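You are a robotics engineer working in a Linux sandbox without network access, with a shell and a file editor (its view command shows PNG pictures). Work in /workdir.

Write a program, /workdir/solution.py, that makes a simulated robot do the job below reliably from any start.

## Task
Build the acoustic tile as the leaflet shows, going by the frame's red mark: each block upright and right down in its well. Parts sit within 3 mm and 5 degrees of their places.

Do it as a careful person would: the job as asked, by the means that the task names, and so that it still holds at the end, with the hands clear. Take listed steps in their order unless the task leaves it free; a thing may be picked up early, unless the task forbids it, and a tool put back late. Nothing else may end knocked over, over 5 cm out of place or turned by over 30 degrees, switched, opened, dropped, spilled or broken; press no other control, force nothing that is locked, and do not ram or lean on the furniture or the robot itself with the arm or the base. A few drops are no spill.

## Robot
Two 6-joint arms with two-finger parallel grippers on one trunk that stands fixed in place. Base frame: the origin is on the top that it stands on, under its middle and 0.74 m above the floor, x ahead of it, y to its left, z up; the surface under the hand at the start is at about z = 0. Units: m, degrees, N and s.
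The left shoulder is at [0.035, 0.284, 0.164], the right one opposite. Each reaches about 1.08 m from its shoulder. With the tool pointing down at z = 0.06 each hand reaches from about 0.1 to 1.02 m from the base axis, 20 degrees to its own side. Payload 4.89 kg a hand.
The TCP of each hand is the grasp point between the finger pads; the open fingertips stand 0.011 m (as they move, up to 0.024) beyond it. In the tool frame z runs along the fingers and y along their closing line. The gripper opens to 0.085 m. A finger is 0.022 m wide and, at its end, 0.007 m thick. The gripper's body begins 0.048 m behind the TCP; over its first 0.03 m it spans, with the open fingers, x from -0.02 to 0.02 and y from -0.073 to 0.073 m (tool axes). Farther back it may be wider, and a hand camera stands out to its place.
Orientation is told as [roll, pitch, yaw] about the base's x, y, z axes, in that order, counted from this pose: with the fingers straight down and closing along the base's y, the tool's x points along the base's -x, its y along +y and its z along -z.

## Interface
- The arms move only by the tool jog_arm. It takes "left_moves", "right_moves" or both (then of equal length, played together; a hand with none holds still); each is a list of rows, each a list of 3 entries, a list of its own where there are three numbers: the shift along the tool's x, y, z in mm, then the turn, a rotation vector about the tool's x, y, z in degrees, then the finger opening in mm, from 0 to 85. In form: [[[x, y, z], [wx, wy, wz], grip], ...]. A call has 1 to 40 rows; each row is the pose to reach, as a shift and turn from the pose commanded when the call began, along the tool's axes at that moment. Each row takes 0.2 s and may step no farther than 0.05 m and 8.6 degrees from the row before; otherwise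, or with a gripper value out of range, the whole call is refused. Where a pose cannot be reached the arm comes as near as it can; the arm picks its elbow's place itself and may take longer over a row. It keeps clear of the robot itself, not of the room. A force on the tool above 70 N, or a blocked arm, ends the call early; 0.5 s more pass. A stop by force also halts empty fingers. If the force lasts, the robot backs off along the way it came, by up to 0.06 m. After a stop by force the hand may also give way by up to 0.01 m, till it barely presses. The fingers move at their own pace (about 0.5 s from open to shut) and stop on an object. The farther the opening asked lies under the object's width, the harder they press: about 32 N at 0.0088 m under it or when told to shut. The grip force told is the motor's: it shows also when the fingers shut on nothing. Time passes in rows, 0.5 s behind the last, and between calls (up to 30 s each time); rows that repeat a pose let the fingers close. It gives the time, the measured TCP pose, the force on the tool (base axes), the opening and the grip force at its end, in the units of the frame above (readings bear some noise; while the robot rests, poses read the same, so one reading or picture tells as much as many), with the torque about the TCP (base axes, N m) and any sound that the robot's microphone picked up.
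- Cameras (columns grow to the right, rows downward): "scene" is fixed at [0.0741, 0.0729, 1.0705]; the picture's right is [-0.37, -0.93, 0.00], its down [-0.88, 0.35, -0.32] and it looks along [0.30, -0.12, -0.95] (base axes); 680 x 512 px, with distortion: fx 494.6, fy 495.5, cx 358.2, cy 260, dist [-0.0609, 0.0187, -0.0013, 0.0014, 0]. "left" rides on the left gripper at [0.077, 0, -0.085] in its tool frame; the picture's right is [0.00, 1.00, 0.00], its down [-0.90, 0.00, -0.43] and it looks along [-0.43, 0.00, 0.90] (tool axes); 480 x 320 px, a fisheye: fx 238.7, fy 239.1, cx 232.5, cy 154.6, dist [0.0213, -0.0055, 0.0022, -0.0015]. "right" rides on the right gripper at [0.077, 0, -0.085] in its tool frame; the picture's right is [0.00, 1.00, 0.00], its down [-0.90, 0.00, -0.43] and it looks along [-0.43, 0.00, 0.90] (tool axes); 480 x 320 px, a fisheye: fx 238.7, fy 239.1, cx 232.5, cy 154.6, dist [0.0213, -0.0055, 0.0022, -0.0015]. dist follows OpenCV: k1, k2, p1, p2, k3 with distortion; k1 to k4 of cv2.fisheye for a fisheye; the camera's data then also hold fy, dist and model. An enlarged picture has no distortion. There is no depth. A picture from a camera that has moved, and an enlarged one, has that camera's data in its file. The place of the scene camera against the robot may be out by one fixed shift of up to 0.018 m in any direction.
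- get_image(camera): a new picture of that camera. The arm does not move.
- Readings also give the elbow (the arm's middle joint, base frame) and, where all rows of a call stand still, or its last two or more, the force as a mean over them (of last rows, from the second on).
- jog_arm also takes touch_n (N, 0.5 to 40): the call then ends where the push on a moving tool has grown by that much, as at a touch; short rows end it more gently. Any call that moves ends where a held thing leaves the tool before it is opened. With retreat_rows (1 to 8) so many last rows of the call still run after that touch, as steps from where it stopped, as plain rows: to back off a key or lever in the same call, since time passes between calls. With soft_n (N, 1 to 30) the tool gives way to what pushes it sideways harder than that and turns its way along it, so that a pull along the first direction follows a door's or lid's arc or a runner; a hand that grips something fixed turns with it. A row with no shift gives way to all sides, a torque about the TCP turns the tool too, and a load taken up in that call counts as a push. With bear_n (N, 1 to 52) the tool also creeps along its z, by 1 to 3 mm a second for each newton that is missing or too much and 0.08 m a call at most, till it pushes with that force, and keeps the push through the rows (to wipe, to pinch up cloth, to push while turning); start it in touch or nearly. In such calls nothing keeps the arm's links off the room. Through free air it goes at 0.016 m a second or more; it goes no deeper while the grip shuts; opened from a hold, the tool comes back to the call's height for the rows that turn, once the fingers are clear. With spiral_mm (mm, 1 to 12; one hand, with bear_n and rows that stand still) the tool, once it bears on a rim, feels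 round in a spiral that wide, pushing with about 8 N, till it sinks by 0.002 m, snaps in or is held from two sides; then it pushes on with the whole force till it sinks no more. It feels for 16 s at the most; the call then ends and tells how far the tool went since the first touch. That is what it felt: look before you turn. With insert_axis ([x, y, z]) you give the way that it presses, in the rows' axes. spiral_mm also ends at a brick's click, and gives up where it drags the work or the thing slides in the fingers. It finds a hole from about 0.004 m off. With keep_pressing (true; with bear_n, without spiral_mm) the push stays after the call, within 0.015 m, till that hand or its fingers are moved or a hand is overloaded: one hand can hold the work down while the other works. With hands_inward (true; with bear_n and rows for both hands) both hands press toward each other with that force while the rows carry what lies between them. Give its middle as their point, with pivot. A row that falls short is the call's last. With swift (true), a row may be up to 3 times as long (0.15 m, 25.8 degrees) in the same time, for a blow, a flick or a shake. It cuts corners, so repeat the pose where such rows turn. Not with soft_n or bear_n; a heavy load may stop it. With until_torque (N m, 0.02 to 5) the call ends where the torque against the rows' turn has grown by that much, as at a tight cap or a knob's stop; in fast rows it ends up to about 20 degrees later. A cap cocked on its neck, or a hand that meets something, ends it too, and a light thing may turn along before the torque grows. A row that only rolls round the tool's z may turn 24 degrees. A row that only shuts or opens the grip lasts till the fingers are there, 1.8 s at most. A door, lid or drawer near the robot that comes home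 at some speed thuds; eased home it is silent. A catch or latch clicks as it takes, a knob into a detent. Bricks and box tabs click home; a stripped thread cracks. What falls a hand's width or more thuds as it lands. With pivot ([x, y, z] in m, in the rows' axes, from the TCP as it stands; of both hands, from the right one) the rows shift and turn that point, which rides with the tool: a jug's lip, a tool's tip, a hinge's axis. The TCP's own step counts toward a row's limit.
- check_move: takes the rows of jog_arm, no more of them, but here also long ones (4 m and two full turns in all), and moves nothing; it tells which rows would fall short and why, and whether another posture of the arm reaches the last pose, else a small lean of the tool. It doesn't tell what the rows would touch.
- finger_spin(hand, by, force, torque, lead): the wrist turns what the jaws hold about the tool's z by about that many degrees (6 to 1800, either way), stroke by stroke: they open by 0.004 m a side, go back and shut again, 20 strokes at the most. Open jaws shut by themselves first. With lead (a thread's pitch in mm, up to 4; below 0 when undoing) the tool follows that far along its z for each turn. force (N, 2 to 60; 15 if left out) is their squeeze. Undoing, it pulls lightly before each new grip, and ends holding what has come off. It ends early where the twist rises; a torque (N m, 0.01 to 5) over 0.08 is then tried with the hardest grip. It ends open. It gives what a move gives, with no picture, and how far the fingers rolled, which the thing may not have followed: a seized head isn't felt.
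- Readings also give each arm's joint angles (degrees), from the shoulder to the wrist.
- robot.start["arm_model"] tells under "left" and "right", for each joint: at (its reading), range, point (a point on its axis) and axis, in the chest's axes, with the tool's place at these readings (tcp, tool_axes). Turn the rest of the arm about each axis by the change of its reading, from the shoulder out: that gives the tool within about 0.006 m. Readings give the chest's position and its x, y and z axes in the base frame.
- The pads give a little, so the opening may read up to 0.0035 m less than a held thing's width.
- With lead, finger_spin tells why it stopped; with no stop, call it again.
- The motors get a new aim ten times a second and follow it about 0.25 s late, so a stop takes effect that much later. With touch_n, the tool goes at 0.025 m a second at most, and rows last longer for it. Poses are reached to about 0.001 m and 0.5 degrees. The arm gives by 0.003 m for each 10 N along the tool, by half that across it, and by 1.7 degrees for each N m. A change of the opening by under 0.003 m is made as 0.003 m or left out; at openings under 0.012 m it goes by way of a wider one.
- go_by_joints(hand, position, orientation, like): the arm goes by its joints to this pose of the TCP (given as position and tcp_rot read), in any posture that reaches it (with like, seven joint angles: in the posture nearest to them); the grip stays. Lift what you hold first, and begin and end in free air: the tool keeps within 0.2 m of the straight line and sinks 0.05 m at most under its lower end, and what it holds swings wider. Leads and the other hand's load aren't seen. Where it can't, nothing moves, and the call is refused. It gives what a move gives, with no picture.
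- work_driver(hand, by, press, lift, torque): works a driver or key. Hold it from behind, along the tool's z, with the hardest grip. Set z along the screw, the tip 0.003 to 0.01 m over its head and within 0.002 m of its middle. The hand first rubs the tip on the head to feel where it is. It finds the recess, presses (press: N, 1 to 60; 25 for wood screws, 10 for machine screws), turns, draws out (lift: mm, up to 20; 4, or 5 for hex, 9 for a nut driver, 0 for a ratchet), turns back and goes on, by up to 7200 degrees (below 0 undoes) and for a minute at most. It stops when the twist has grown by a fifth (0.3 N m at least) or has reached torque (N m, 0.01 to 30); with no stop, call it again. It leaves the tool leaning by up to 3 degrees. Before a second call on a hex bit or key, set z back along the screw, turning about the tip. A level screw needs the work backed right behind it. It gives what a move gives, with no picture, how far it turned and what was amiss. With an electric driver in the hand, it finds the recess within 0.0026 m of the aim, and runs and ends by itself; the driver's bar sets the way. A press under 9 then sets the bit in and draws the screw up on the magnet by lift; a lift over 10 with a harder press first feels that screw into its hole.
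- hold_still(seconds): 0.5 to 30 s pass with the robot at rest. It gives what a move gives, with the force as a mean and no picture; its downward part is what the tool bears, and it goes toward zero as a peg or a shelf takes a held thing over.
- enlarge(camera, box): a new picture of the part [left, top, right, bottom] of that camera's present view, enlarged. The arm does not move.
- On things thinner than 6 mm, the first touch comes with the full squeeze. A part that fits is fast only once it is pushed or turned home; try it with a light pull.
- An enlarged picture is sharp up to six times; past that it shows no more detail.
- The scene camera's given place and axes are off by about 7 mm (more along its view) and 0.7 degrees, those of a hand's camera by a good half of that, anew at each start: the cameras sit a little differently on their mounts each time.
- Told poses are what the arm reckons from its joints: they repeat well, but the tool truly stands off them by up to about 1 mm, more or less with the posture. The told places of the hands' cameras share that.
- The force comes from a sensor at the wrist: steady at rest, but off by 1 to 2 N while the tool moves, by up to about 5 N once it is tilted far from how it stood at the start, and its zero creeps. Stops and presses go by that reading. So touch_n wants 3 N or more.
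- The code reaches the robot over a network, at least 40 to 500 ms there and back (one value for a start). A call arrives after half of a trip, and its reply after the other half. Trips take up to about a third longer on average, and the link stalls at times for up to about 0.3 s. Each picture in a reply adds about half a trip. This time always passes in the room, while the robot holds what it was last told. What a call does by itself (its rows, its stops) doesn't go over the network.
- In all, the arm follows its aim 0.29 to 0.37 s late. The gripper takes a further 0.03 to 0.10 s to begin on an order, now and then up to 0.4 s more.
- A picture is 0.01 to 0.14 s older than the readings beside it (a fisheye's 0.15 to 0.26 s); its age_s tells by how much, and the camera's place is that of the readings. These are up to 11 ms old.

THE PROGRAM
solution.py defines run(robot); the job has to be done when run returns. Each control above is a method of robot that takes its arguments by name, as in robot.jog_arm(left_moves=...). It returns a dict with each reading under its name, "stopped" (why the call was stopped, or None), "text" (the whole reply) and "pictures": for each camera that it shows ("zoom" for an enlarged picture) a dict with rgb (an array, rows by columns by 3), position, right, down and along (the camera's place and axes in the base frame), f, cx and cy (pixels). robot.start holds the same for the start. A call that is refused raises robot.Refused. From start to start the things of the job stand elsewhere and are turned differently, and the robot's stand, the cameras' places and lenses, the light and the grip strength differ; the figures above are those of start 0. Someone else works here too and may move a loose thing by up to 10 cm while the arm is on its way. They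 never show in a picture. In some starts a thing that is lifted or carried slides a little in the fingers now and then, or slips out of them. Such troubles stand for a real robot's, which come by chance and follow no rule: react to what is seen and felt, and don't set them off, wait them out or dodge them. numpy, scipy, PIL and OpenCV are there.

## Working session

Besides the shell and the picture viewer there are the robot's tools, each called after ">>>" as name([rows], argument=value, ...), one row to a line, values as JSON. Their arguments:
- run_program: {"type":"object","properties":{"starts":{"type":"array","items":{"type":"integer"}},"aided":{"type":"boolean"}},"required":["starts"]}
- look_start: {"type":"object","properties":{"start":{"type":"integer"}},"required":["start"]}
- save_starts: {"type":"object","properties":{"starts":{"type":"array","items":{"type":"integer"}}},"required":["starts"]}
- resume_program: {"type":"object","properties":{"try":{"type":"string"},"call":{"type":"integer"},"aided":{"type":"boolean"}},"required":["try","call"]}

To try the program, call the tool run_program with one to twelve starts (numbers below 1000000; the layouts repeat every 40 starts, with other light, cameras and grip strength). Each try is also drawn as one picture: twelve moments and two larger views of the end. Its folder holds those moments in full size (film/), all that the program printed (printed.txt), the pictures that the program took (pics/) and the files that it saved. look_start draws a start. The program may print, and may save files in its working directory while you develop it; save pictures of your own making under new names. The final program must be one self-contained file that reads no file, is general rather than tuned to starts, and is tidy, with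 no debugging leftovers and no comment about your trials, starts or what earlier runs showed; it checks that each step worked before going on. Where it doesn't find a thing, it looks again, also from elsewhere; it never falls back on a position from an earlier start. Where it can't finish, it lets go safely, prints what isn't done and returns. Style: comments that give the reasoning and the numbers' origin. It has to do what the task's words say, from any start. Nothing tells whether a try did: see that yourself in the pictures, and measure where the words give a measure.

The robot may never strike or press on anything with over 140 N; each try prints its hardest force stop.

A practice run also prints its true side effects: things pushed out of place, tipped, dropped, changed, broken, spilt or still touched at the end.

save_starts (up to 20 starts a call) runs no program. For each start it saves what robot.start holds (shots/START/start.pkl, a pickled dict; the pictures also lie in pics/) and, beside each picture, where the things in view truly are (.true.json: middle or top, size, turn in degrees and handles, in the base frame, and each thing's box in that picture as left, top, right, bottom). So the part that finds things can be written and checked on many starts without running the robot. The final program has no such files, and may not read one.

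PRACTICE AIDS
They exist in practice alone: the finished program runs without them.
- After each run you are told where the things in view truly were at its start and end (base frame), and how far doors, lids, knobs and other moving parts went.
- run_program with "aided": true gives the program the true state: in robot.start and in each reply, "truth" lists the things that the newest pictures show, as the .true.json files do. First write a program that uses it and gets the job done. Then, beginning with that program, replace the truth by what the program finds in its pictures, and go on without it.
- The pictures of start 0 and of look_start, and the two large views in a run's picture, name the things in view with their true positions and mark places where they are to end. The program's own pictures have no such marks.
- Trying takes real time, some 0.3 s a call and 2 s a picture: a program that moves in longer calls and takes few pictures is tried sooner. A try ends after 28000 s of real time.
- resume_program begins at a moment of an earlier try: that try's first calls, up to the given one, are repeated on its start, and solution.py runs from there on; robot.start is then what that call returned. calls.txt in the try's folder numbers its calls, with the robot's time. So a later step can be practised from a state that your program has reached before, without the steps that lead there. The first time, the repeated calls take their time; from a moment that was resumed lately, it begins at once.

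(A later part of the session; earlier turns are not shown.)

```bash
cd /workdir && ls -la . src dev && wc -l src/*.py && cat src/00_head.py src/10_core.py
```

```text
.:
total 36
drwxr-xr-x  8 agent agent 4096 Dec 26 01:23 .
drwxr-xr-x 22 root  root  4096 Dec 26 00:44 ..
drwxr-xr-x  2 agent agent 4096 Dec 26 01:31 dev
drwxr-xr-x  2 agent agent 4096 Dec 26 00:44 pics
drwxr-xr-x 14 agent agent 4096 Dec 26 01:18 runs
drwxr-xr-x 42 agent agent 4096 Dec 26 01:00 shots
-rw-r--r--  1 agent agent 2492 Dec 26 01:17 solution.py
drwxr-xr-x  2 agent agent 4096 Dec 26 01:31 src
drwxr-xr-x  3 agent agent 4096 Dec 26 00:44 start0

dev:
total 112
drwxr-xr-x 2 agent agent  4096 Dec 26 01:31 .
drwxr-xr-x 8 agent agent  4096 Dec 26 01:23 ..
-rw-r--r-- 1 agent agent  1187 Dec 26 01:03 base.py
-rw-r--r-- 1 agent agent   854 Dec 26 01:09 geo.py
-rw-r--r-- 1 agent agent  1076 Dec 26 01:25 lib.py
-rw-r--r-- 1 agent agent 47475 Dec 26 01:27 mounts.pkl
-rw-r--r-- 1 agent agent   507 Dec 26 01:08 sheet.py
-rw-r--r-- 1 agent agent  1930 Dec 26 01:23 t1.py
-rw-r--r-- 1 agent agent   889 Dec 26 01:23 t1lib.py
-rw-r--r-- 1 agent agent  1788 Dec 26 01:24 t2.py
-rw-r--r-- 1 agent agent  2288 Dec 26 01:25 t3.py
-rw-r--r-- 1 agent agent   420 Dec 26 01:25 t4.py
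-rw-r--r-- 1 agent agent  1974 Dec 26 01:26 t5.py
-rw-r--r-- 1 agent agent   980 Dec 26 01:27 t6.py
-rw-r--r-- 1 agent agent  2151 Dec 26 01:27 t7.py
-rw-r--r-- 1 agent agent   807 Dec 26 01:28 t8.py
-rw-r--r-- 1 agent agent  1641 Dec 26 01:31 t9.py

src:
total 48
drwxr-xr-x 2 agent agent  4096 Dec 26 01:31 .
drwxr-xr-x 8 agent agent  4096 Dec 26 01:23 ..
-rw-r--r-- 1 agent agent  1291 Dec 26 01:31 00_head.py
-rw-r--r-- 1 agent agent 14605 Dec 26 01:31 10_core.py
-rw-r--r-- 1 agent agent  5344 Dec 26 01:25 20_frame.py
-rw-r--r-- 1 agent agent 10542 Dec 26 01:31 30_blocks.py
   27 src/00_head.py
  303 src/10_core.py
   95 src/20_frame.py
  167 src/30_blocks.py
  592 total
import cv2
import numpy as np
from scipy.spatial.transform import Rotation
SIDE = 0.040
HEIGHT = {"cream": 0.030, "orange": 0.050, "blue": 0.070, "brown": 0.090}
UP = np.array([0.0, 0.0, 1.0])
DOWN = np.diag([-1.0, 1.0, -1.0])
CORNERS = np.array([(x, y, z) for x in (-1, 1) for y in (-1, 1) for z in (-1, 1)], float)
CLEAR_EDGE = 0.05
PITCH, WELL, FLOOR, BEVEL, RIM, FRAME = 0.0445, 0.041, 0.016, 0.028, 0.030, 0.202
MARK = (-0.1015, -0.0935, 0.035)
CELLS = [(row, column) for row in range(4) for column in range(4)]
PALETTE = {
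    "cream": [(-0.09, -0.12, 0.15), (-0.08, -0.11, -0.15), (-0.045, -0.06, -0.65)],
    "orange": [(0.16, 0.0, 0.0), (0.30, 0.18, -0.3), (0.42, 0.20, -1.2)],
    "blue": [(-0.33, -0.47, -0.3), (-0.45, -0.57, -0.5), (-0.33, -0.49, -1.4)],
    "brown": [(0.08, -0.14, -0.65), (0.20, -0.08, -1.6), (0.10, -0.13, -2.1)],
    "pale": [(-0.14, -0.25, 0.2), (-0.13, -0.24, -0.15), (-0.7, -0.3, -0.7)],
    "other": [(0.01, 0.0, 0.0), (0.02, 0.02, -0.6), (0.12, 0.20, -1.2), (-0.18, -0.37, -0.4),
              (-0.15, -0.30, -0.7), (-0.16, -0.34, -1.1), (-0.06, -0.18, -2.2), (-0.06, -0.18, -1.2), (0.45, -0.25, -0.3)]}
EASED = 0.0004
TRAY = 0.005
PANEL = 0.09
from functools import cached_property
WOOD = (180, 150, 110)
from itertools import combinations
SURE = 0.62
# ---------------------------------------------------------------- geometry

def turn(vector):
    """Rotation matrix (or matrices) of a rotation vector in degrees."""
    return Rotation.from_rotvec(vector, degrees=True).as_matrix()


def turn_z(angle):
    return turn(np.multiply.outer(angle, UP))


def angle_between(a, b):
    """The angle in degrees between two orientations."""
    return np.degrees(Rotation.from_matrix(a.T @ b).magnitude())


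def heading(vector):
    return np.degrees(np.arctan2(vector[1], vector[0]))


def lattice(*ticks):
    """All combinations of the ticks, one to a row."""
    return np.stack(np.meshgrid(*ticks, indexing="ij"), -1).reshape(-1, len(ticks))


class Pose:
    """A place and three axes (the matrix's columns); a @ b is b, told in a's axes."""

    def __init__(self, at=(0, 0, 0), axes=np.eye(3)):
        self.at, self.axes = np.array(at, float), np.array(axes, float)

    def __matmul__(self, other):
        return Pose(self.out(other.at), self.axes @ other.axes)

    def inverse(self):
        return Pose(-self.at @ self.axes, self.axes.T)

    def out(self, points):
        return np.asarray(points) @ self.axes.T + self.at

    def into(self, points):
        return (np.asarray(points) - self.at) @ self.axes

    def shifted(self, by):
        return Pose(self.at + by, self.axes)

    def nudged(self, by):
        """Shifted by by[:3] (m) and turned in place by by[3:] (degrees), in the outer axes."""
        return Pose(self.at + by[:3], turn(by[3:]) @ self.axes)

    @property
    def tilt(self):
        """Degrees between its z and the plumb line, either way up."""
        return np.degrees(np.arccos(min(1.0, abs(self.axes[2, 2]))))


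class Box:
    """A cuboid: a block (then it has a kind), a part of the hand or another obstacle."""

    def __init__(self, pose, size, kind=None):
        self.pose, self.half, self.kind = pose, np.array(size, float) / 2, kind

    def at(self, pose):
        return Box(pose, 2 * self.half, self.kind)

    def carried(self, pose):
        return self.at(pose @ self.pose)

    def corners(self):
        return self.pose.out(CORNERS * self.half)

    def skin(self, pitch=0.008):
        """Points all over its faces, no farther apart than the pitch."""
        points = lattice(*[np.linspace(-h, h, int(np.ceil(2 * h / pitch)) + 1) for h in self.half])
        return self.pose.out(points[(np.abs(points) >= self.half - 1e-9).any(1)])

    def distance(self, points):
        """Distance of points from the surface; below 0 inside."""
        over = np.abs(self.pose.into(points)) - self.half
        return np.linalg.norm(np.maximum(over, 0), axis=-1) + np.minimum(over.max(-1), 0)

    def hides(self, eye, points, grow=0.0):
        """Which of the points lie behind it, seen from the eye."""
        start = self.pose.into(eye)
        ray = self.pose.into(points) - start + 1e-12
        a, b = (-self.half - grow - start) / ray, (self.half + grow - start) / ray
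        enter, leave = np.minimum(a, b).max(-1), np.maximum(a, b).min(-1)
        return (enter < leave) & (enter < 1) & (leave > 0)


def span(low, high):
    """The box between two corners."""
    return Box(Pose(np.add(low, high) / 2), np.abs(np.subtract(high, low)))


def block(kind, pose=Pose()):
    return Box(pose, (SIDE, SIDE, HEIGHT[kind]), kind)


def fingertip(gap):
    """How far the fingertips stand beyond the TCP. The pads swing on 57.5 mm links: this gives
    the maker's 11 mm (open) and 24 mm (shut)."""
    return np.sqrt(0.0575 ** 2 - (gap / 2 - 0.0055) ** 2) - 0.033


def hand_boxes(gap):
    """The hand in its own axes at this opening, as measured with the other hand's camera."""
    tip, y = fingertip(gap), gap / 2
    boxes = [span((-0.02, -0.043, -0.095), (0.02, 0.043, -0.048)),       # palm
             span((-0.038, -0.038, -0.20), (0.038, 0.038, -0.095)),      # wrist
             span((-0.054, -0.018, -0.12), (-0.03, 0.018, -0.083)),      # connector
             span((0.038, -0.015, -0.125), (0.093, 0.015, -0.095)),      # camera and its bracket
             span((0.062, -0.015, -0.095), (0.093, 0.015, -0.087))]
    for s in (1, -1):
        boxes += [span((-0.011, s * y, tip - 0.006), (0.011, s * (y + 0.007), tip)),            # fingertip
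                  span((-0.011, s * y, tip - 0.038), (0.011, s * (y + 0.013), tip - 0.006)),    # finger
                  span((-0.02, s * y, -0.095), (0.02, s * max(y + 0.033, 0.068), tip - 0.038))]  # linkage
    return boxes


# ---------------------------------------------------------------- pictures and edge fitting

class Picture:
    """An enlarged (so undistorted) picture of a hand camera, with the hand as it stood."""

    def __init__(self, data, tool, gap, mount=Pose(), wood=WOOD):
        self.rgb, self.wood = np.asarray(data["rgb"], np.float32), np.asarray(wood, np.float32)
        axes = Rotation.from_matrix(np.column_stack([data["right"], data["down"], data["along"]]))
        self.told = Pose(data["position"], axes.as_matrix())
        self.camera = self.told @ mount
        self.f, self.middle = data["f"], np.array([data["cx"], data["cy"]])
        self.tool = tool
        self.hand = [box.carried(tool) for box in hand_boxes(gap) if box.pose.at[2] > -0.09]
        self.smooth = cv2.GaussianBlur(self.rgb, (0, 0), 0.7)

    @cached_property
    def colours(self):
        """For each name of the palette, how likely each pixel shows it."""
        log = np.log(cv2.GaussianBlur(self.rgb, (0, 0), 1.2) + 6) - np.log(self.wood + 6)
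        grey = self.smooth.mean(2) + 6
        tones = log[..., 0] - log[..., 1], log[..., 1] - log[..., 2], np.log(grey / np.percentile(grey, 75))
        # Light and shade change the brightness about seven times as much as the hue.
        apart = np.array([np.min([(tones[0] - a) ** 2 + (tones[1] - b) ** 2 + ((tones[2] - c) / 7) ** 2
                                  for a, b, c in shades], 0) for shades in PALETTE.values()])
        likely = np.exp((apart.min(0) - apart) / 0.004)
        return dict(zip(PALETTE, likely / likely.sum(0)))

    @cached_property
    def edge_maps(self):
        """For 12 directions of the normal: 0 to 1, how clear an edge passes within two pixels."""
        dx, dy = (cv2.Sobel(self.smooth, cv2.CV_32F, *d, scale=0.25) / (self.smooth + 25) for d in ((1, 0), (0, 1)))
        xx, yy, xy = (dx * dx).mean(2), (dy * dy).mean(2), (dx * dy).mean(2)
        strength, way = np.minimum(np.sqrt(xx + yy) / (3 * CLEAR_EDGE), 1), np.arctan2(2 * xy, xx - yy) / 2
        return np.array([cv2.blur(cv2.dilate(strength * (np.abs(np.cos(way - k * np.pi / 12)) > 0.95),
                                             np.ones((3, 3))), (3, 3)) for k in range(12)])

    @cached_property
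    def clear_of_hand(self):
        mask = np.ones(self.rgb.shape[:2], np.uint8)
        for box in self.hand:
            cv2.fillConvexPoly(mask, cv2.convexHull(np.clip(self.project(box.corners()), -5e3, 5e3).astype(np.int32)), 0)
        mask[[0, -1]] = mask[:, [0, -1]] = 0          # so that what lies outside reads as unseen
        return mask.astype(np.float32)

    def project(self, points, camera=None):
        local = (camera or self.camera).into(points)
        return self.f * local[..., :2] / np.maximum(local[..., 2:], 1e-3) + self.middle

    def rays(self, pixels):
        flat = (np.asarray(pixels, float) - self.middle) / self.f
        return np.concatenate([flat, np.ones_like(flat[..., :1])], -1) @ self.camera.axes.T

    def on_plane(self, pixels, z):
        rays = self.rays(pixels)
        return self.camera.at + rays * ((z - self.camera.at[2]) / np.minimum(rays[..., 2:], -1e-3))

    def scale(self, points):
        """Pixels to the metre at these points."""
        return self.f / np.maximum(self.camera.into(points)[..., 2], 0.02)

    def inside(self, pixels, margin=2):
        return ((pixels > margin) & (pixels < np.array(self.rgb.shape[1::-1]) - 1 - margin)).all(-1)

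    def sees(self, points, others=(), margin=2):
        seen = self.inside(self.project(points), margin)
        for box in self.hand:
            seen &= ~box.hides(self.camera.at, points, 0.0015)
        for box in others:
            seen &= ~box.hides(self.camera.at, points, -2 * EASED)
        return seen


def sample(image, pixels):
    """The image's values at any array of (column, row) places."""
    flat = np.asarray(pixels, np.float32).reshape(-1, 2)
    count = len(flat)
    grid = np.zeros((count // 1024 + 1, 1024, 2), np.float32)      # remap wants short sides
    grid.reshape(-1, 2)[:count] = flat
    values = cv2.remap(image, grid, None, cv2.INTER_LINEAR, borderMode=cv2.BORDER_REPLICATE)
    return values.reshape((-1,) + image.shape[2:])[:count].reshape(np.shape(pixels)[:-1] + image.shape[2:])


def pieces(start, end, count, dark=(0, 0, 0), weight=1.0):
    """An edge, cut up. A row: middle, half length along it, way to its darker side (0: either), weight."""
    start, end = np.array(start, float), np.array(end, float)
    step = (end - start) * 0.88 / count          # the corners themselves are left out
    return [np.r_[(start + end) / 2 + (k - (count - 1) / 2) * step, step / 2, dark, weight] for k in range(count)]


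def box_edges(box, eye, weight=1.0, above=-np.inf):
    """The edges of the faces that are turned to the eye."""
    local, half, rows = box.pose.into(eye), box.half - EASED, []
    for k in range(3):
        i, j = (k + 1) % 3, (k + 2) % 3
        for si, sj in ((1, 1), (1, -1), (-1, 1), (-1, -1)):
            if si * local[i] > half[i] or sj * local[j] > half[j]:
                ends = np.zeros((2, 3))
                ends[:, i], ends[:, j], ends[:, k] = si * half[i], sj * half[j], (-half[k], half[k])
                rows += pieces(*box.pose.out(ends), round(half[k] / 0.007), weight=weight)
    rows = np.reshape(rows, (-1, 10))
    return rows[rows[:, 2] > above]


def match_edges(picture, pose, edges, others, reach):
    """Looks for each visible piece of edge up to reach (m) to either side of where the pose puts it.
    Gives the pieces, their normals in the picture, the places found, their offsets (m) and contrast."""
    middle, half = pose.out(edges[:, :3]), edges[:, 3:6] @ pose.axes.T
    seen = picture.sees(np.stack([middle - half, middle + half]), others, 4).all(0)
    edges, middle, half = edges[seen], middle[seen], half[seen]
    at = picture.project(middle)
    along = (picture.project(middle + half) - picture.project(middle - half)) / 2
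    length = np.linalg.norm(along, axis=1)
    normal = along[:, ::-1] * (1, -1) / np.maximum(length, 1e-6)[:, None]
    scale = picture.scale(middle)
    wide = np.maximum(reach * scale, 1.6)                          # under that the blur rules
    steps = np.linspace(-1, 1, 2 * int(min(wide.max(initial=1), 20) * 1.5) + 3)
    spots = (at[:, None, None] + np.linspace(-1, 1, 7)[:, None] * along[:, None, None]
             + (wide[:, None] * steps)[..., None, None] * normal[:, None, None])
    one_side = sample(picture.smooth, spots + normal[:, None, None]).mean(2)
    other_side = sample(picture.smooth, spots - normal[:, None, None]).mean(2)
    change = one_side - other_side
    darker = np.sign(((picture.project(middle + 1e-3 * edges[:, 6:9] @ pose.axes.T) - at) * normal).sum(1).round(6))
    step = np.where(darker[:, None] != 0, -darker[:, None] * change.mean(2), np.sqrt((change ** 2).mean(2)))
    # Contrast is told against the local brightness, so that edges between dark faces count too.
    contrast = step / ((one_side + other_side).mean(2) / 2 + 25)
    peak = (step[:, 1:-1] >= step[:, :-2]) & (step[:, 1:-1] > step[:, 2:])
    merit = peak * np.sqrt(np.clip(contrast[:, 1:-1], 0, 0.4)) * (1 - 0.4 * steps[1:-1] ** 2)
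    rows, best = np.arange(len(edges)), merit.argmax(1) + 1
    before, top, after = step[rows, best - 1], step[rows, best], step[rows, best + 1]
    between = np.clip((after - before) / np.maximum(2 * (2 * top - before - after), 1e-6), -0.5, 0.5)
    offset = wide * (steps[best] + between * (steps[1] - steps[0]))
    found = np.where(merit.max(1) > 0, contrast[rows, best], 0)
    keep = length > 1.2                                            # not those seen end on
    return edges[keep], normal[keep], (at + offset[:, None] * normal)[keep], (offset / scale)[keep], found[keep]


def settle(residuals, start, steps, rounds=3):
    """Gauss-Newton with Cauchy weights. residuals(x) gives (measured, prior), both in sigmas."""
    x = np.array(start, float)
    for _ in range(rounds):
        measured, prior = residuals(x)
        now = np.r_[measured, prior]
        slopes = np.stack([np.concatenate(residuals(x + step)) - now for step in np.diag(steps)], 1)
        weights = np.r_[1 / (1 + measured ** 2), np.ones(len(prior))]
        x -= steps * np.linalg.solve(slopes.T * weights @ slopes + 1e-9 * np.eye(len(x)), slopes.T * weights @ now)
    return x


def edge_misses(picture, pose, match, reach, camera=None):
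    edges, normal, target, _, contrast = match
    middle = pose.out(edges[:, :3])
    miss = ((picture.project(middle, camera) - target) * normal).sum(1)
    sigma = np.maximum(0.35 * reach * picture.scale(middle), 0.5)
    return miss / sigma * edges[:, 9] * np.clip(contrast / CLEAR_EDGE - 0.4, 0, 1)


def fit(pictures, pose, model, spread, reaches=(0.006, 0.003, 0.0015)):
    """Moves a model from the pose till its edges lie on those of the pictures.
    model(pose, picture) gives its edges in its own axes and the boxes that may hide them. spread is
    how far it may be off (x, y, z in m; turns in degrees; 0: not at all), in the base's axes.
    Gives the pose, the share of the visible edge pieces that are there, and their number."""
    spread = np.array(spread, float)
    free, x = np.flatnonzero(spread), np.zeros(np.count_nonzero(spread))

    def posed(values):
        by = np.zeros(6)
        by[free] = values
        return pose.nudged(by)

    def matches(reach):
        return [match_edges(p, posed(x), *model(posed(x), p), reach) for p in pictures]

    for reach in reaches:
        found = matches(reach)

        def residuals(values):
            now = posed(values)
            return (np.concatenate([edge_misses(p, now, m, reach) for p, m in zip(pictures, found)]),
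                    values / spread[free])
        x = settle(residuals, x, np.where(free < 3, 1e-5, 1e-2))
    there = np.concatenate([(m[4] > CLEAR_EDGE) & (np.abs(m[3]) < np.maximum(0.001, 1.1 / p.scale(pose.at)))
                            for p, m in zip(pictures, matches(0.0015))])
    return posed(x), there.sum() / max(len(there), 1), len(there)
```

```bash
cd /workdir && cat src/20_frame.py src/30_blocks.py
```

```text
# ---------------------------------------------------------------- the frame

def well_middle(cell):
    """In the frame's axes: x leads away from the red mark, y to the left, z up from the table."""
    return np.array([(cell[0] - 1.5) * PITCH, (cell[1] - 1.5) * PITCH, 0.0])


def seated(kind, cell):
    """A block right down in a well, in the frame's axes."""
    return block(kind, Pose(well_middle(cell) + (FLOOR + HEIGHT[kind] / 2) * UP))


def frame_model(filled, others=()):
    """The model for fit(): the walls of the empty wells, the red mark and the seated blocks."""
    inside = [seated(kind, cell) for cell, kind in filled.items()]

    def model(pose, picture):
        eye, rows = pose.into(picture.camera.at), []
        scale = picture.scale(pose.out([well_middle(cell) for cell in CELLS]))
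        for cell, pixels in zip(CELLS, scale):
            for out in () if cell in filled else np.array([(1, 0, 0), (-1, 0, 0), (0, 1, 0), (0, -1, 0)]):
                wall, along = well_middle(cell) + out * WELL / 2, np.cross(UP, out)
                slant = (wall - eye) * (BEVEL - FLOOR) / (eye[2] - BEVEL)
                if slant @ out * pixels > min(3.5, 0.002 * pixels) and slant @ out < WELL * 0.6:
                    # A wall is darker than the bevel over it and the floor before it. Where the bevel
                    # ends to the eye depends on the light, so the wall's foot counts for more; one
                    # end of the foot lies behind the next wall.
                    ends = np.array([-WELL / 2, WELL / 2])
                    foot = np.clip(ends + slant @ along, *ends)
                    rows += pieces(*(wall + np.outer(ends, along) + BEVEL * UP), 2, -UP, 0.6)
                    rows += pieces(*(wall + np.outer(foot, along) + FLOOR * UP), 2, UP)
        outer, inner, half = MARK
        rows += pieces((inner, -half, RIM), (inner, half, RIM), 4)
        for y in (-half, half):
            rows += pieces((outer, y, RIM), (inner, y, RIM), 1)
        edges = [np.reshape(rows, (-1, 10))] + [box_edges(b, eye, 0.7, RIM + 0.004) for b in inside]
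        return np.concatenate(edges), [b.carried(pose) for b in inside] + list(others)
    return model


def redness(rgb):
    """About 0 for the woods, 0.1 for orange and brown tops, 0.2 to 0.4 for the mark."""
    return (rgb[..., 0] - 2 * rgb[..., 1] + rgb[..., 2]) / (rgb.sum(-1) + 30)


def find_frame(picture, filled, others=()):
    """Tries each red bar of the mark's size, with the frame on either side of it. None if none fits."""
    step, best = 0.0015, (None, 0.0)
    ticks = np.arange(-0.42, 0.42, step)
    ground = np.c_[lattice(ticks, ticks) + picture.camera.at[:2], np.full(len(ticks) ** 2, RIM)]
    pixels = picture.project(ground)
    red = (redness(sample(picture.smooth, pixels)) * picture.inside(pixels)).reshape(len(ticks), -1)
    for level in (0.2, 0.12):
        count, labels, stats, _ = cv2.connectedComponentsWithStats((red > level).astype(np.uint8))
        for k in np.flatnonzero(np.abs(stats[:, 4] * step ** 2 - 0.0011) < 0.0009):
            points = ground[labels.ravel() == k]
            middle = points.mean(0)
            _, extent, axes = np.linalg.svd(points - middle, full_matrices=False)
            length, width = extent[:2] * np.sqrt(12 / len(points))
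            if not (0.05 < length < 0.09 and width < 0.025):
                continue
            for yaw in heading(axes[0]) + np.array([90, -90]):
                guess = Pose(middle - RIM * UP, turn_z(yaw)) @ Pose((-(MARK[0] + MARK[1]) / 2, 0, 0))
                pose, share, seen = fit([picture], guess, frame_model(filled, others),
                                        (0.02, 0.02, 0.004, 0, 0, 5), (0.014, 0.01, 0.006, 0.003, 0.002))
                if seen >= 30 and share > max(best[1], 0.65):
                    best = Pose(pose.at * (1, 1, 0), pose.axes), share
        if best[0] is not None:
            break
    return best[0]


def calibrate(pictures, frame, filled):
    """Where a hand camera truly sits, from views of the frame with the hand turned different ways:
    the mount's error turns with the hand and the frame does not. Gives (mount, frame), or None."""
    model, found = frame_model(filled), []
    for picture in pictures:
        pose, share, seen = fit([picture], frame, model, (0.02, 0.02, 0.01, 1, 1, 3),
                                (0.014, 0.01, 0.006, 0.003, 0.0015))
        if share < 0.65 or seen < 40:
            return None
        found.append(match_edges(picture, pose, *model(pose, picture), 0.0015))

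    def unpack(x):
        return Pose().nudged(x[:6]), frame.nudged(np.r_[x[6:8], 0, 0, 0, x[8]])

    def residuals(x):
        mount, pose = unpack(x)
        misses = [edge_misses(p, pose, m, 0.004, p.told @ mount) for p, m in zip(pictures, found)]
        # The mounts are out by about 4 mm and 0.4 degrees. Neighbouring pieces of edge share their
        # errors, so this knowledge gets a high weight against them.
        return np.concatenate(misses), x[:6] / (0.004, 0.004, 0.004, 0.3, 0.3, 0.3)
    x = settle(residuals, np.zeros(9), np.array([1e-5] * 3 + [1e-2] * 3 + [1e-5, 1e-5, 1e-2]), 12)
    # Views that disagree by more than the arm's own millimetre mean that the frame was moved meanwhile.
    return unpack(x) if np.percentile(np.abs(residuals(x)[0]), 80) < 0.7 else None
# ---------------------------------------------------------------- blocks and obstacles

def colour_share(pictures, box, others=()):
    """How much of the block's visible faces has its colour, and how much of them is visible."""
    shares, facing = [], 0
    for picture in pictures:
        eye = box.pose.into(picture.camera.at)
        faces = [lattice(*[[np.sign(eye[k])] if i == k else np.linspace(-0.7, 0.7, 4) for i in range(3)])
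                 for k in range(3) if abs(eye[k]) - box.half[k] > 0.12 * np.linalg.norm(eye)]
        points = box.pose.out(np.reshape(faces, (-1, 3)) * box.half)
        facing = max(facing, len(points))
        shares.append(sample(picture.colours[box.kind], picture.project(points[picture.sees(points, others)])))
    seen = np.concatenate(shares)
    return seen.sum() / max(len(seen), 1), max(len(share) for share in shares) / max(facing, 1)


def fit_block(pictures, box, others, spread, reaches=(0.006, 0.003, 0.0015)):
    """The block fitted to the pictures, and 0 to 1 how well they bear it out."""
    shape = block(box.kind)
    pose, share, seen = fit(pictures, box.pose, lambda pose, p: (box_edges(shape, pose.into(p.camera.at)), others),
                            spread, reaches)
    colour, visible = colour_share(pictures, box.at(pose), others)
    # A block shows 12 pieces of edge from straight above and up to 36 from the side.
    return box.at(pose), share * min(1, colour / 0.6) * (seen >= 9 and visible > 0.3)


def best_poses(pictures, kind, places, turns, count):
    """Tries a block at all the places in all the turns; gives the few that look best, well apart."""
    half = block(kind).half
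    agree, views = np.ones(len(places)), np.zeros(len(places))
    for picture in pictures:
        # Whichever way a block is turned, its outline holds a disc of 15 mm radius round its middle.
        pixels = picture.project(places)
        disc = pixels[:, None] + 0.010 * picture.scale(places)[:, None, None] * lattice([-1, 0, 1], [-1, 0, 1])
        seen = sample(picture.clear_of_hand, pixels) > 0.5
        agree *= np.where(seen, 0.15 + 0.85 * sample(picture.colours[kind], disc).mean(1), 0.7)
        views += seen
    ranked = np.argsort(-agree * (views > 0))[:150000 // len(turns)]
    places = places[ranked[(agree[ranked] ** (1 / len(pictures)) > 0.45) & (views[ranked] > 0)]]
    if not len(places):
        return []
    signs = np.array([np.roll((0, a, b), k) for k in range(3) for a in (-1, 1) for b in (-1, 1)], np.float32)
    ways = (signs == 0).astype(np.float32)
    total, counted = np.zeros((2, len(places), len(turns)))
    for picture in pictures:
        middles = picture.camera.into(places).astype(np.float32)
        for t, axes in enumerate((picture.camera.axes.T @ turns).astype(np.float32)):
            shown = ((-middles @ axes)[:, None] * signs > half).any(2)
            ends = middles[:, None, None] + (((signs[:, None] + ways[:, None] * np.array([[-0.6], [0], [0.6]])) * half) @ axes.T)
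            pixels = picture.f * ends[..., :2] / np.maximum(ends[..., 2:], 1e-3) + picture.middle
            run = pixels[:, :, 2] - pixels[:, :, 0]
            normal = np.round(np.arctan2(run[..., 0], -run[..., 1]) * 12 / np.pi).astype(int)[..., None] % 12
            column, row = np.moveaxis(np.clip(pixels + 0.5, 0, np.array(picture.rgb.shape[1::-1]) - 1).astype(int), -1, 0)
            weight = picture.clear_of_hand[row, column] * shown[..., None]
            total[:, t] += (picture.edge_maps[normal, row, column] * weight).sum((1, 2))
            counted[:, t] += weight.sum((1, 2))
    score, chosen = total / (counted + 4), []
    while len(chosen) < count and score.max() > 0.25:
        p, t = np.unravel_index(score.argmax(), score.shape)
        chosen.append(block(kind, Pose(places[p], turns[t])))
        alike = np.einsum("tij,ij->t", turns, turns[t]) > 1 + 2 * np.cos(np.radians(22))
        score[np.ix_(np.linalg.norm(places - places[p], axis=1) < 0.011, alike)] = 0
        score[np.linalg.norm(places - places[p], axis=1) < 0.025] *= 0.93     # give other spots their turn
    return chosen


def overlap(a, b, depth=0.004):
    return np.linalg.norm(a.pose.at - b.pose.at) < np.linalg.norm(a.half) + np.linalg.norm(b.half) and (
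        b.distance(a.skin()).min() < -depth or b.distance(a.pose.at) < 0)


def find_blocks(pictures, kinds, middle, radius, known, solids=(), way="upright"):
    """Blocks within the radius that the known ones don't account for. They are looked for "upright" or
    "lying" on the table or a tray, or "anyhow" (fallen on something: that takes two views or more)."""
    ticks, fitted = np.arange(-radius, radius, 0.004), []
    ground = np.c_[lattice(ticks, ticks) + middle[:2], np.zeros(len(ticks) ** 2)]
    spread = (0.01, 0.01, 0.002, 0, 0, 10)
    for kind in kinds:
        if way == "upright":
            places, turns = ground + (HEIGHT[kind] + TRAY) / 2 * UP, turn_z(np.arange(0, 90, 10))
        elif way == "lying":
            places, turns = ground + (SIDE + TRAY) / 2 * UP, turn_z(np.arange(0, 180, 10)) @ turn((0, 90, 0))
        else:
            places = np.concatenate([ground + z * UP for z in np.arange(0.02, 0.13, 0.005)])
            turns = np.array([turn(tilt * turn_z(toward)[:, 0]) @ turn_z(spin) for tilt in range(0, 91, 15)
                              for toward in np.linspace(0, 360, 1 + int(24 * np.sin(np.radians(tilt))), False)
                              for spin in toward + np.arange(0, 90, 15)])
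            spread = (0.01, 0.01, 0.01, 15, 15, 15)
        for box in list(known) + list(solids):
            near = np.abs(places - box.pose.at).max(1) < np.linalg.norm(box.half) + 0.012
            near[near] = box.distance(places[near]) < (0.012 if box.kind else -0.002)
            places = places[~near]
        fitted += [fit_block(pictures, guess, known, spread)
                   for guess in best_poses(pictures, kind, places, turns, 24 if way == "anyhow" or radius > 0.1 else 10)]
    found = []
    # Blocks may hide each other, so those that look half right are judged again behind the surer ones.
    for box, merit in sorted(fitted, key=lambda pair: -pair[1]):
        if merit > 0.35 and not any(overlap(box, other) for other in found + list(known)):
            box, merit = fit_block(pictures, box, found + list(known), spread, (0.003, 0.0015))
            if merit > SURE and box.corners()[:, 2].min() > -0.006:
                found.append(box)
    return found


def find_clutter(picture):
    """Big pale things on the table, like the tub, as boxes. The tub's rim is 45 to 50 mm high."""
    pale = (picture.colours["pale"] > 0.5) & (picture.clear_of_hand > 0)
    pale = cv2.morphologyEx(pale.astype(np.uint8), cv2.MORPH_OPEN, np.ones((3, 3)))
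    count, labels, stats, _ = cv2.connectedComponentsWithStats(cv2.morphologyEx(pale, cv2.MORPH_CLOSE, np.ones((5, 5))))
    boxes = []
    for k in 1 + np.flatnonzero(stats[1:, 4] > 2500):
        points = picture.on_plane(np.argwhere(labels == k)[:, ::-1], 0.045)[:, :2]
        points = points[np.linalg.norm(points - picture.camera.at[:2], axis=1) < 0.45]
        if len(points) > 2000:
            middle, size, yaw = cv2.minAreaRect(points.astype(np.float32))
            boxes.append(Box(Pose(middle + (0.0275,), turn_z(yaw)), size + (0.055,)))
    return boxes


# ---------------------------------------------------------------- the leaflet

def read_panel(picture, corners):
    """Reads a four-cornered patch as the frame from above. Gives the kind for each well, and the corners
    in the frame's order; None unless it shows 16 plain fields, four of each colour, and one red mark."""
    square = np.float32([(-1, -1), (1, -1), (1, 1), (-1, 1)]) * FRAME / 2

    def colours_at(points, corners):
        mapping = cv2.getPerspectiveTransform(square, np.float32(corners))
        return sample(picture.smooth, cv2.perspectiveTransform(np.float32(points).reshape(1, -1, 2), mapping)[0])

    bar = lattice(np.linspace(MARK[0] + 0.002, MARK[1], 4), np.linspace(-0.025, 0.025, 8))
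    red = [redness(colours_at(bar, np.roll(corners, k, 0))).mean() for k in range(4)]
    corners = np.roll(corners, np.argmax(red), 0)
    spots = lattice(*[np.linspace(-0.01, 0.01, 4)] * 2)
    fields = np.log([colours_at(well_middle(cell)[:2] + spots, corners) + 10 for cell in CELLS])
    tone, left, kinds = np.median(fields, 1), list(range(16)), {}
    # By rank, so that the light and the camera's cast don't matter: the bluest four are blue, the
    # darkest of the rest brown, the reddest of the rest orange.
    for kind, trait in (("blue", (-1, 0, 1)), ("brown", (-1, -1, 0)), ("orange", (1, 0, -1)), ("cream", (1, 1, 1))):
        left.sort(key=lambda k: -tone[k] @ trait)
        kinds[kind], left = left[:4], left[4:]
    typical = {kind: np.median(tone[members], 0) for kind, members in kinds.items()}
    apart = min(np.linalg.norm(a - b) for a, b in combinations(typical.values(), 2))
    stray = max(np.linalg.norm(fields[k] - typical[kind], axis=1).mean() for kind in kinds for k in kinds[kind])
    if apart < 0.3 or stray > 0.45 * apart or np.diff(np.sort(red))[-1] < 0.05:
        return None
    return {CELLS[k]: kind for kind in kinds for k in kinds[kind]}, corners


def find_plan(picture):
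    """Looks for the leaflet's view from above among the drawings, which are holes in the white paper."""
    rgb = picture.smooth / picture.wood * WOOD
    paper = (rgb.min(2) > 0.72 * rgb.max(2)) & (rgb.mean(2) > 0.6 * np.percentile(rgb.mean(2), 75))
    ink = cv2.morphologyEx((~paper).astype(np.uint8), cv2.MORPH_CLOSE, np.ones((2, 2)), anchor=(0, 0))
    for size in (3, 5, 9):                            # opening takes off the ruled lines and the letters
        outlines, _ = cv2.findContours(cv2.morphologyEx(ink, cv2.MORPH_OPEN, np.ones((size, size))),
                                       cv2.RETR_LIST, cv2.CHAIN_APPROX_SIMPLE)
        for outline in outlines:
            hull = cv2.convexHull(outline, clockwise=True)
            if cv2.contourArea(outline) > 900 and len(hull) >= 4:
                corners = cv2.approxPolyN(hull, 4).reshape(-1, 2).astype(np.float32)
                if len(corners) == 4 and cv2.contourArea(hull) > 0.88 * cv2.contourArea(corners):
                    # The frame's corners run anticlockwise from above; rows grow downward in a picture.
                    plan = read_panel(picture, corners[::-1] if cv2.contourArea(corners, True) > 0 else corners)
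                    if plan:
                        return plan
    return None
```

```bash
cd /workdir && cat dev/lib.py dev/base.py dev/t3.py dev/t9.py dev/sheet.py solution.py; ls runs shots | head -80
```

```text
import pickle,sys,glob,time;sys.path.insert(0,'/workdir/dev')
for f in sorted(glob.glob('/workdir/src/[0-9]*.py')): exec(compile(open(f).read(),f,'exec'))
from sheet import sheet
np.set_printoptions(suppress=True,linewidth=200)
def tool(e): return Pose(e['p'],Rotation.from_euler('xyz',e['rot'],degrees=True).as_matrix()@DOWN)
def tbox(t): return block(t['name'].split()[0],Pose(t['centre'],turn_z(t['yaw'])))
S=[1,4,7,10,16,22,25,34]
def load(s):
    log=pickle.load(open(f'/workdir/runs/007_start{s}/log.pkl','rb'))
    d=np.array(log['truth'][0]['centre'])-[0.34,0.31,0.02]
    return log,np.array([0.34,0,0])+d
def draw(p,boxes,K=1,col=(0,255,0),im=None):
    if im is None: im=cv2.resize(p.rgb.astype(np.uint8),None,fx=K,fy=K,interpolation=cv2.INTER_CUBIC)
    for b in boxes:
        e=box_edges(b,p.camera.at)
        for r in e:
            u=(p.project(np.array([r[:3]-r[3:6]*.7,r[:3]+r[3:6]*.7]))+.5)*K-.5
            if np.abs(u).max()<5000: cv2.line(im,tuple((u[0]*16).astype(int).tolist()),tuple((u[1]*16).astype(int).tolist()),col,1,cv2.LINE_AA,4)
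    return im
import numpy as np, cv2, pickle, time
from scipy.spatial.transform import Rotation as Rot
DOWN=np.diag([-1.,1.,-1.])
def rot(rpy): return Rot.from_euler('xyz',rpy,degrees=True).as_matrix()@DOWN
class Arm:
    def __init__(s,robot,side):
        s.robot=robot;s.side=side;s.r=robot.start
        s.p=np.array(s.r[side+'_position']);s.R=rot(s.r[side+'_tcp_rot']);s.g=85
    def go(s,p,R=None,g=None,step=0.04,hold=0,**kw):
        p=np.array(p,float);R=s.R if R is None else R;g=s.g if g is None else g
        d=s.R.T@(p-s.p);w=Rot.from_matrix(s.R.T@R).as_rotvec(degrees=True)
        n=int(max(1,np.ceil(np.linalg.norm(d)/step),np.ceil(np.linalg.norm(w)/8)))
        rows=[[(d*1000*k/n).tolist(),(w*k/n).tolist(),g] for k in range(1,n+1)]
        rows+=[rows[-1]]*hold
        t=time.time()
        r=s.robot.jog_arm(**{s.side+'_moves':rows},**kw)
        s.p=p;s.R=R;s.g=g;s.r=r
        m=np.array(r[s.side+'_position'])
        print(s.side,'cmd',p,'err',np.round((m-p)*1000,1),r[s.side+'_tcp_rot'],'F',r[s.side+'_contact_force'],'gap',r[s.side+'_finger_gap'],r[s.side+'_gripper_force'],'clk',r['clock'],r['stopped'],list(r.get('pictures',{})),round(time.time()-t,1))
        return r
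exec(open('/workdir/dev/lib.py').read())
M={};rows=[]
for s in S:
    log,c=load(s)
    t=time.time();p=Picture(log['mid']['pic'],tool(log['mid']),0.085);f=find_frame(p,{})
    print(s,'find',np.round((f.at-c)*1000,1),round(heading(f.axes[:,0]),2),round(time.time()-t,2))
    for side in ('left','right'):
        es=[log[f'{side}_cal{y}'] for y in (0,90,-90)]
        pics=[Picture(e['pic'],tool(e),0.085) for e in es]
        t=time.time();m,fr=calibrate(pics,f,{});M[s,side]=(m.at,m.axes)
        pics=[Picture(e['pic'],tool(e),0.085,m) for e in es]
        per=[fit([p],fr,frame_model({}),(.01,.01,0,0,0,2)) for p in pics]
        print('   ',side,np.round(m.at*1000,1),np.round(Rotation.from_matrix(m.axes).as_rotvec(degrees=True),2),[(np.round((q[0].at-c)[:2]*1000,1).tolist(),round(float(q[1]),2)) for q in per],round(time.time()-t,2))
        errs=[]
        for n in ('survey','tray','hover'):
            e=log[f'{side}_{n}'];p=Picture(e['pic'],tool(e),0.058 if n=='hover' else 0.085,m)
            B=[tbox(t) for t in e['truth'] if 'block' in t['name']]
            for b in B:
                o=[x for x in B if x is not b]
                if not p.sees(b.corners()[1::2],o).all(): continue
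                q=fit([p],b.pose,lambda pose,p:(box_edges(block(b.kind),pose.into(p.camera.at)),o),(.01,.01,.004,0,0,5))
                errs.append(np.r_[(q[0].at-b.pose.at)*1000,q[1]])
                b=b.at(q[0])
                for ax,sg in ((2,1),(0,1),(0,-1),(1,1),(1,-1)):
                    v=b.pose.into(p.camera.at);v=v-np.eye(3)[ax]*sg*b.half[ax]
                    if v[ax]*sg/np.linalg.norm(v)<0.2: continue
                    g=lattice(*[[sg] if k==ax else np.linspace(-.6,.6,4) for k in range(3)])*b.half
                    g=b.pose.out(g);ok=p.sees(g,o)
                    if ok.sum()>8: rows.append((s,side,n,b.kind,ax==2,np.median(sample(p.smooth,p.project(g[ok])),0),np.percentile(p.rgb.mean(2),75)))
        errs=np.array(errs);print('       blocks',len(errs),np.round(errs.mean(0),2),np.round(errs.std(0),2),errs[:,3].min().round(2))
        p=pics[0];g=fr.out(lattice(np.linspace(-.095,.095,40),[-.094,.094],[RIM]));w=np.median(sample(p.smooth,p.project(g)),0);M[s,side,'w']=w;print('       wood',w.round())
pickle.dump((M,rows),open('dev/mounts.pkl','wb'))
exec(open('/workdir/dev/lib.py').read())
M,rows=pickle.load(open('dev/mounts.pkl','rb'))
def pic(log,s,n):
    side='right' if n[0]=='r' else 'left';e=log[n]
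    return Picture(e['pic'],tool(e),0.058 if 'hover' in n else 0.085,Pose(*M[s,side]),M[s,side,'w'])
for s in S:
    log,c=load(s)
    pl=find_plan(pic(log,s,'leaf'))
    print(s,'plan',pl and ' '.join(''.join(pl[0][i,j][:2] for j in range(4)) for i in range(4)),pl and pl[1].round().tolist())
    for n in ('left_survey','right_survey','left_tray','right_tray','right_hover','mid'):
        p=pic(log,s,n);t=time.time()
        F=find_blocks([p],HEIGHT,p.tool.at,0.25,[],[Box(Pose(c+RIM/2*UP),(FRAME,FRAME,RIM))]);dt=time.time()-t
        T=[tbox(t) for t in log[n]['truth'] if 'block' in t['name']]
        errs=[];false=[]
        for f in F:
            d=[np.linalg.norm(f.pose.at-b.pose.at) if b.kind==f.kind else 1 for b in T];k=np.argmin(d)
            if d[k]>0.006: false.append((f.kind,f.pose.at.round(3),round(fit_block([p],f,[],(.001,.001,0,0,0,1))[1],2)))
            else: errs.append((d[k]*1000,abs((heading(f.pose.axes[:,0])-heading(T[k].pose.axes[:,0])+45)%90-45),fit_block([p],f,[o for o in F if o is not f],(.001,.001,0,0,0,1))[1]))
        errs=np.array(errs)
        miss=[(b.kind,(b.pose.at-c).round(2)[:2].tolist()) for b in T if np.abs(b.pose.at-p.tool.at)[:2].max()<0.24 and p.sees(b.corners()[1::2],[o for o in T if o is not b]).all() and not any(np.linalg.norm(f.pose.at-b.pose.at)<0.006 for f in F)]
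        print('   ',n,len(errs),errs.max(0).round(1)[:2],errs[:,2].min().round(2),'FALSE' if false else '',false,'MISS' if miss else '',miss,round(dt,1))
import cv2,numpy as np
def sheet(ims,fn,cols=3,names=None):
    h=max(i.shape[0] for i in ims);w=max(i.shape[1] for i in ims)
    out=[]
    for k,i in enumerate(ims):
        i=cv2.copyMakeBorder(np.ascontiguousarray(i),0,h-i.shape[0],0,w-i.shape[1],0)
        if names: cv2.putText(i,str(names[k]),(4,16),0,0.5,(0,255,0),1)
        out.append(i)
    while len(out)%cols: out.append(np.zeros_like(out[0]))
    cv2.imwrite(fn,np.vstack([np.hstack(out[r:r+cols]) for r in range(0,len(out),cols)])[:,:,::-1])
import numpy as np, cv2, pickle, time
from scipy.spatial.transform import Rotation as Rot
DOWN=np.diag([-1.,1.,-1.])
def rot(rpy): return Rot.from_euler('xyz',rpy,degrees=True).as_matrix()@DOWN
class Arm:
    def __init__(s,robot,side):
        s.robot=robot;s.side=side;s.r=robot.start
        s.p=np.array(s.r[side+'_position']);s.R=rot(s.r[side+'_tcp_rot']);s.g=85
    def go(s,p,R=None,g=None,step=0.04,hold=0,**kw):
        p=np.array(p,float);R=s.R if R is None else R;g=s.g if g is None else g
        d=s.R.T@(p-s.p);w=Rot.from_matrix(s.R.T@R).as_rotvec(degrees=True)
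        n=int(max(1,np.ceil(np.linalg.norm(d)/step),np.ceil(np.linalg.norm(w)/8)))
        rows=[[(d*1000*k/n).tolist(),(w*k/n).tolist(),g] for k in range(1,n+1)]
        rows+=[rows[-1]]*hold
        t=time.time()
        r=s.robot.jog_arm(**{s.side+'_moves':rows},**kw)
        s.p=p;s.R=R;s.g=g;s.r=r
        m=np.array(r[s.side+'_position'])
        if r['stopped'] or np.abs(m-p).max()>0.002: print(s.side,'cmd',p,'err',np.round((m-p)*1000,1),r[s.side+'_tcp_rot'],'F',r[s.side+'_contact_force'],'gap',r[s.side+'_finger_gap'],r[s.side+'_gripper_force'],'clk',r['clock'],r['stopped'],list(r.get('pictures',{})),round(time.time()-t,1))
        return r
def run(robot):
    t0=time.time()
    L=Arm(robot,'left');Rr=Arm(robot,'right');log={}
    def z(n,A,box):
        r=robot.enlarge(camera=A.side,box=box);log[n]=dict(pic=r['pictures']['zoom'],p=A.r[A.side+'_position'],rot=A.r[A.side+'_tcp_rot'],truth=r.get('truth'))
    T=robot.start['truth'];log['truth']=T
    d=np.array(T[0]['centre'])-[0.34,0.31,0.02];c=np.array([0.34,0,0])+d
    for A,s in ((L,1),(Rr,-1)):
        A.go([A.p[0],A.p[1],0.33]);A.go([0.34,s*0.30,0.30],rot([0,0,0]),hold=1)
        z(A.side+'_survey',A,[60,0,420,200])
    for A,s in ((L,1),(Rr,-1)):
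        if s>0:
            A.go([0.34,0.04,0.30],hold=1);z('mid',A,[60,0,420,200])
            A.go([0.40,0.04,0.32],rot([0,-40,0]),hold=1);z('leaf',A,[40,0,440,240])
        for yaw in (0,-90*s,90*s) if False else (0,90,-90):
            o=0.015*np.array([np.cos(np.radians(yaw)),np.sin(np.radians(yaw)),0])
            A.go(c+o+[0,0,0.17],rot([0,0,yaw]),hold=1);z(f'{A.side}_cal{yaw}',A,[105,0,360,200])
        A.go(c+[0,s*0.31,0.20],rot([0,0,0]),hold=1);z(A.side+'_tray',A,[80,0,390,200])
        A.go(c+[0,s*0.31,0.125],g=58,hold=1);z(A.side+'_hover',A,[105,10,360,265])
        A.go([0.36,s*0.36,0.30],g=85)
    pickle.dump(log,open('log.pkl','wb'));print('real',time.time()-t0,t0)
runs:
003_start3
004_start0
005_start0
006_start19
007_start1
007_start10
007_start16
007_start22
007_start25
007_start34
007_start4
007_start7

shots:
0
1
10
11
12
13
14
15
16
17
18
19
2
20
21
22
23
24
25
26
27
28
29
3
30
31
32
33
34
35
36
37
38
39
4
5
6
7
8
9
```

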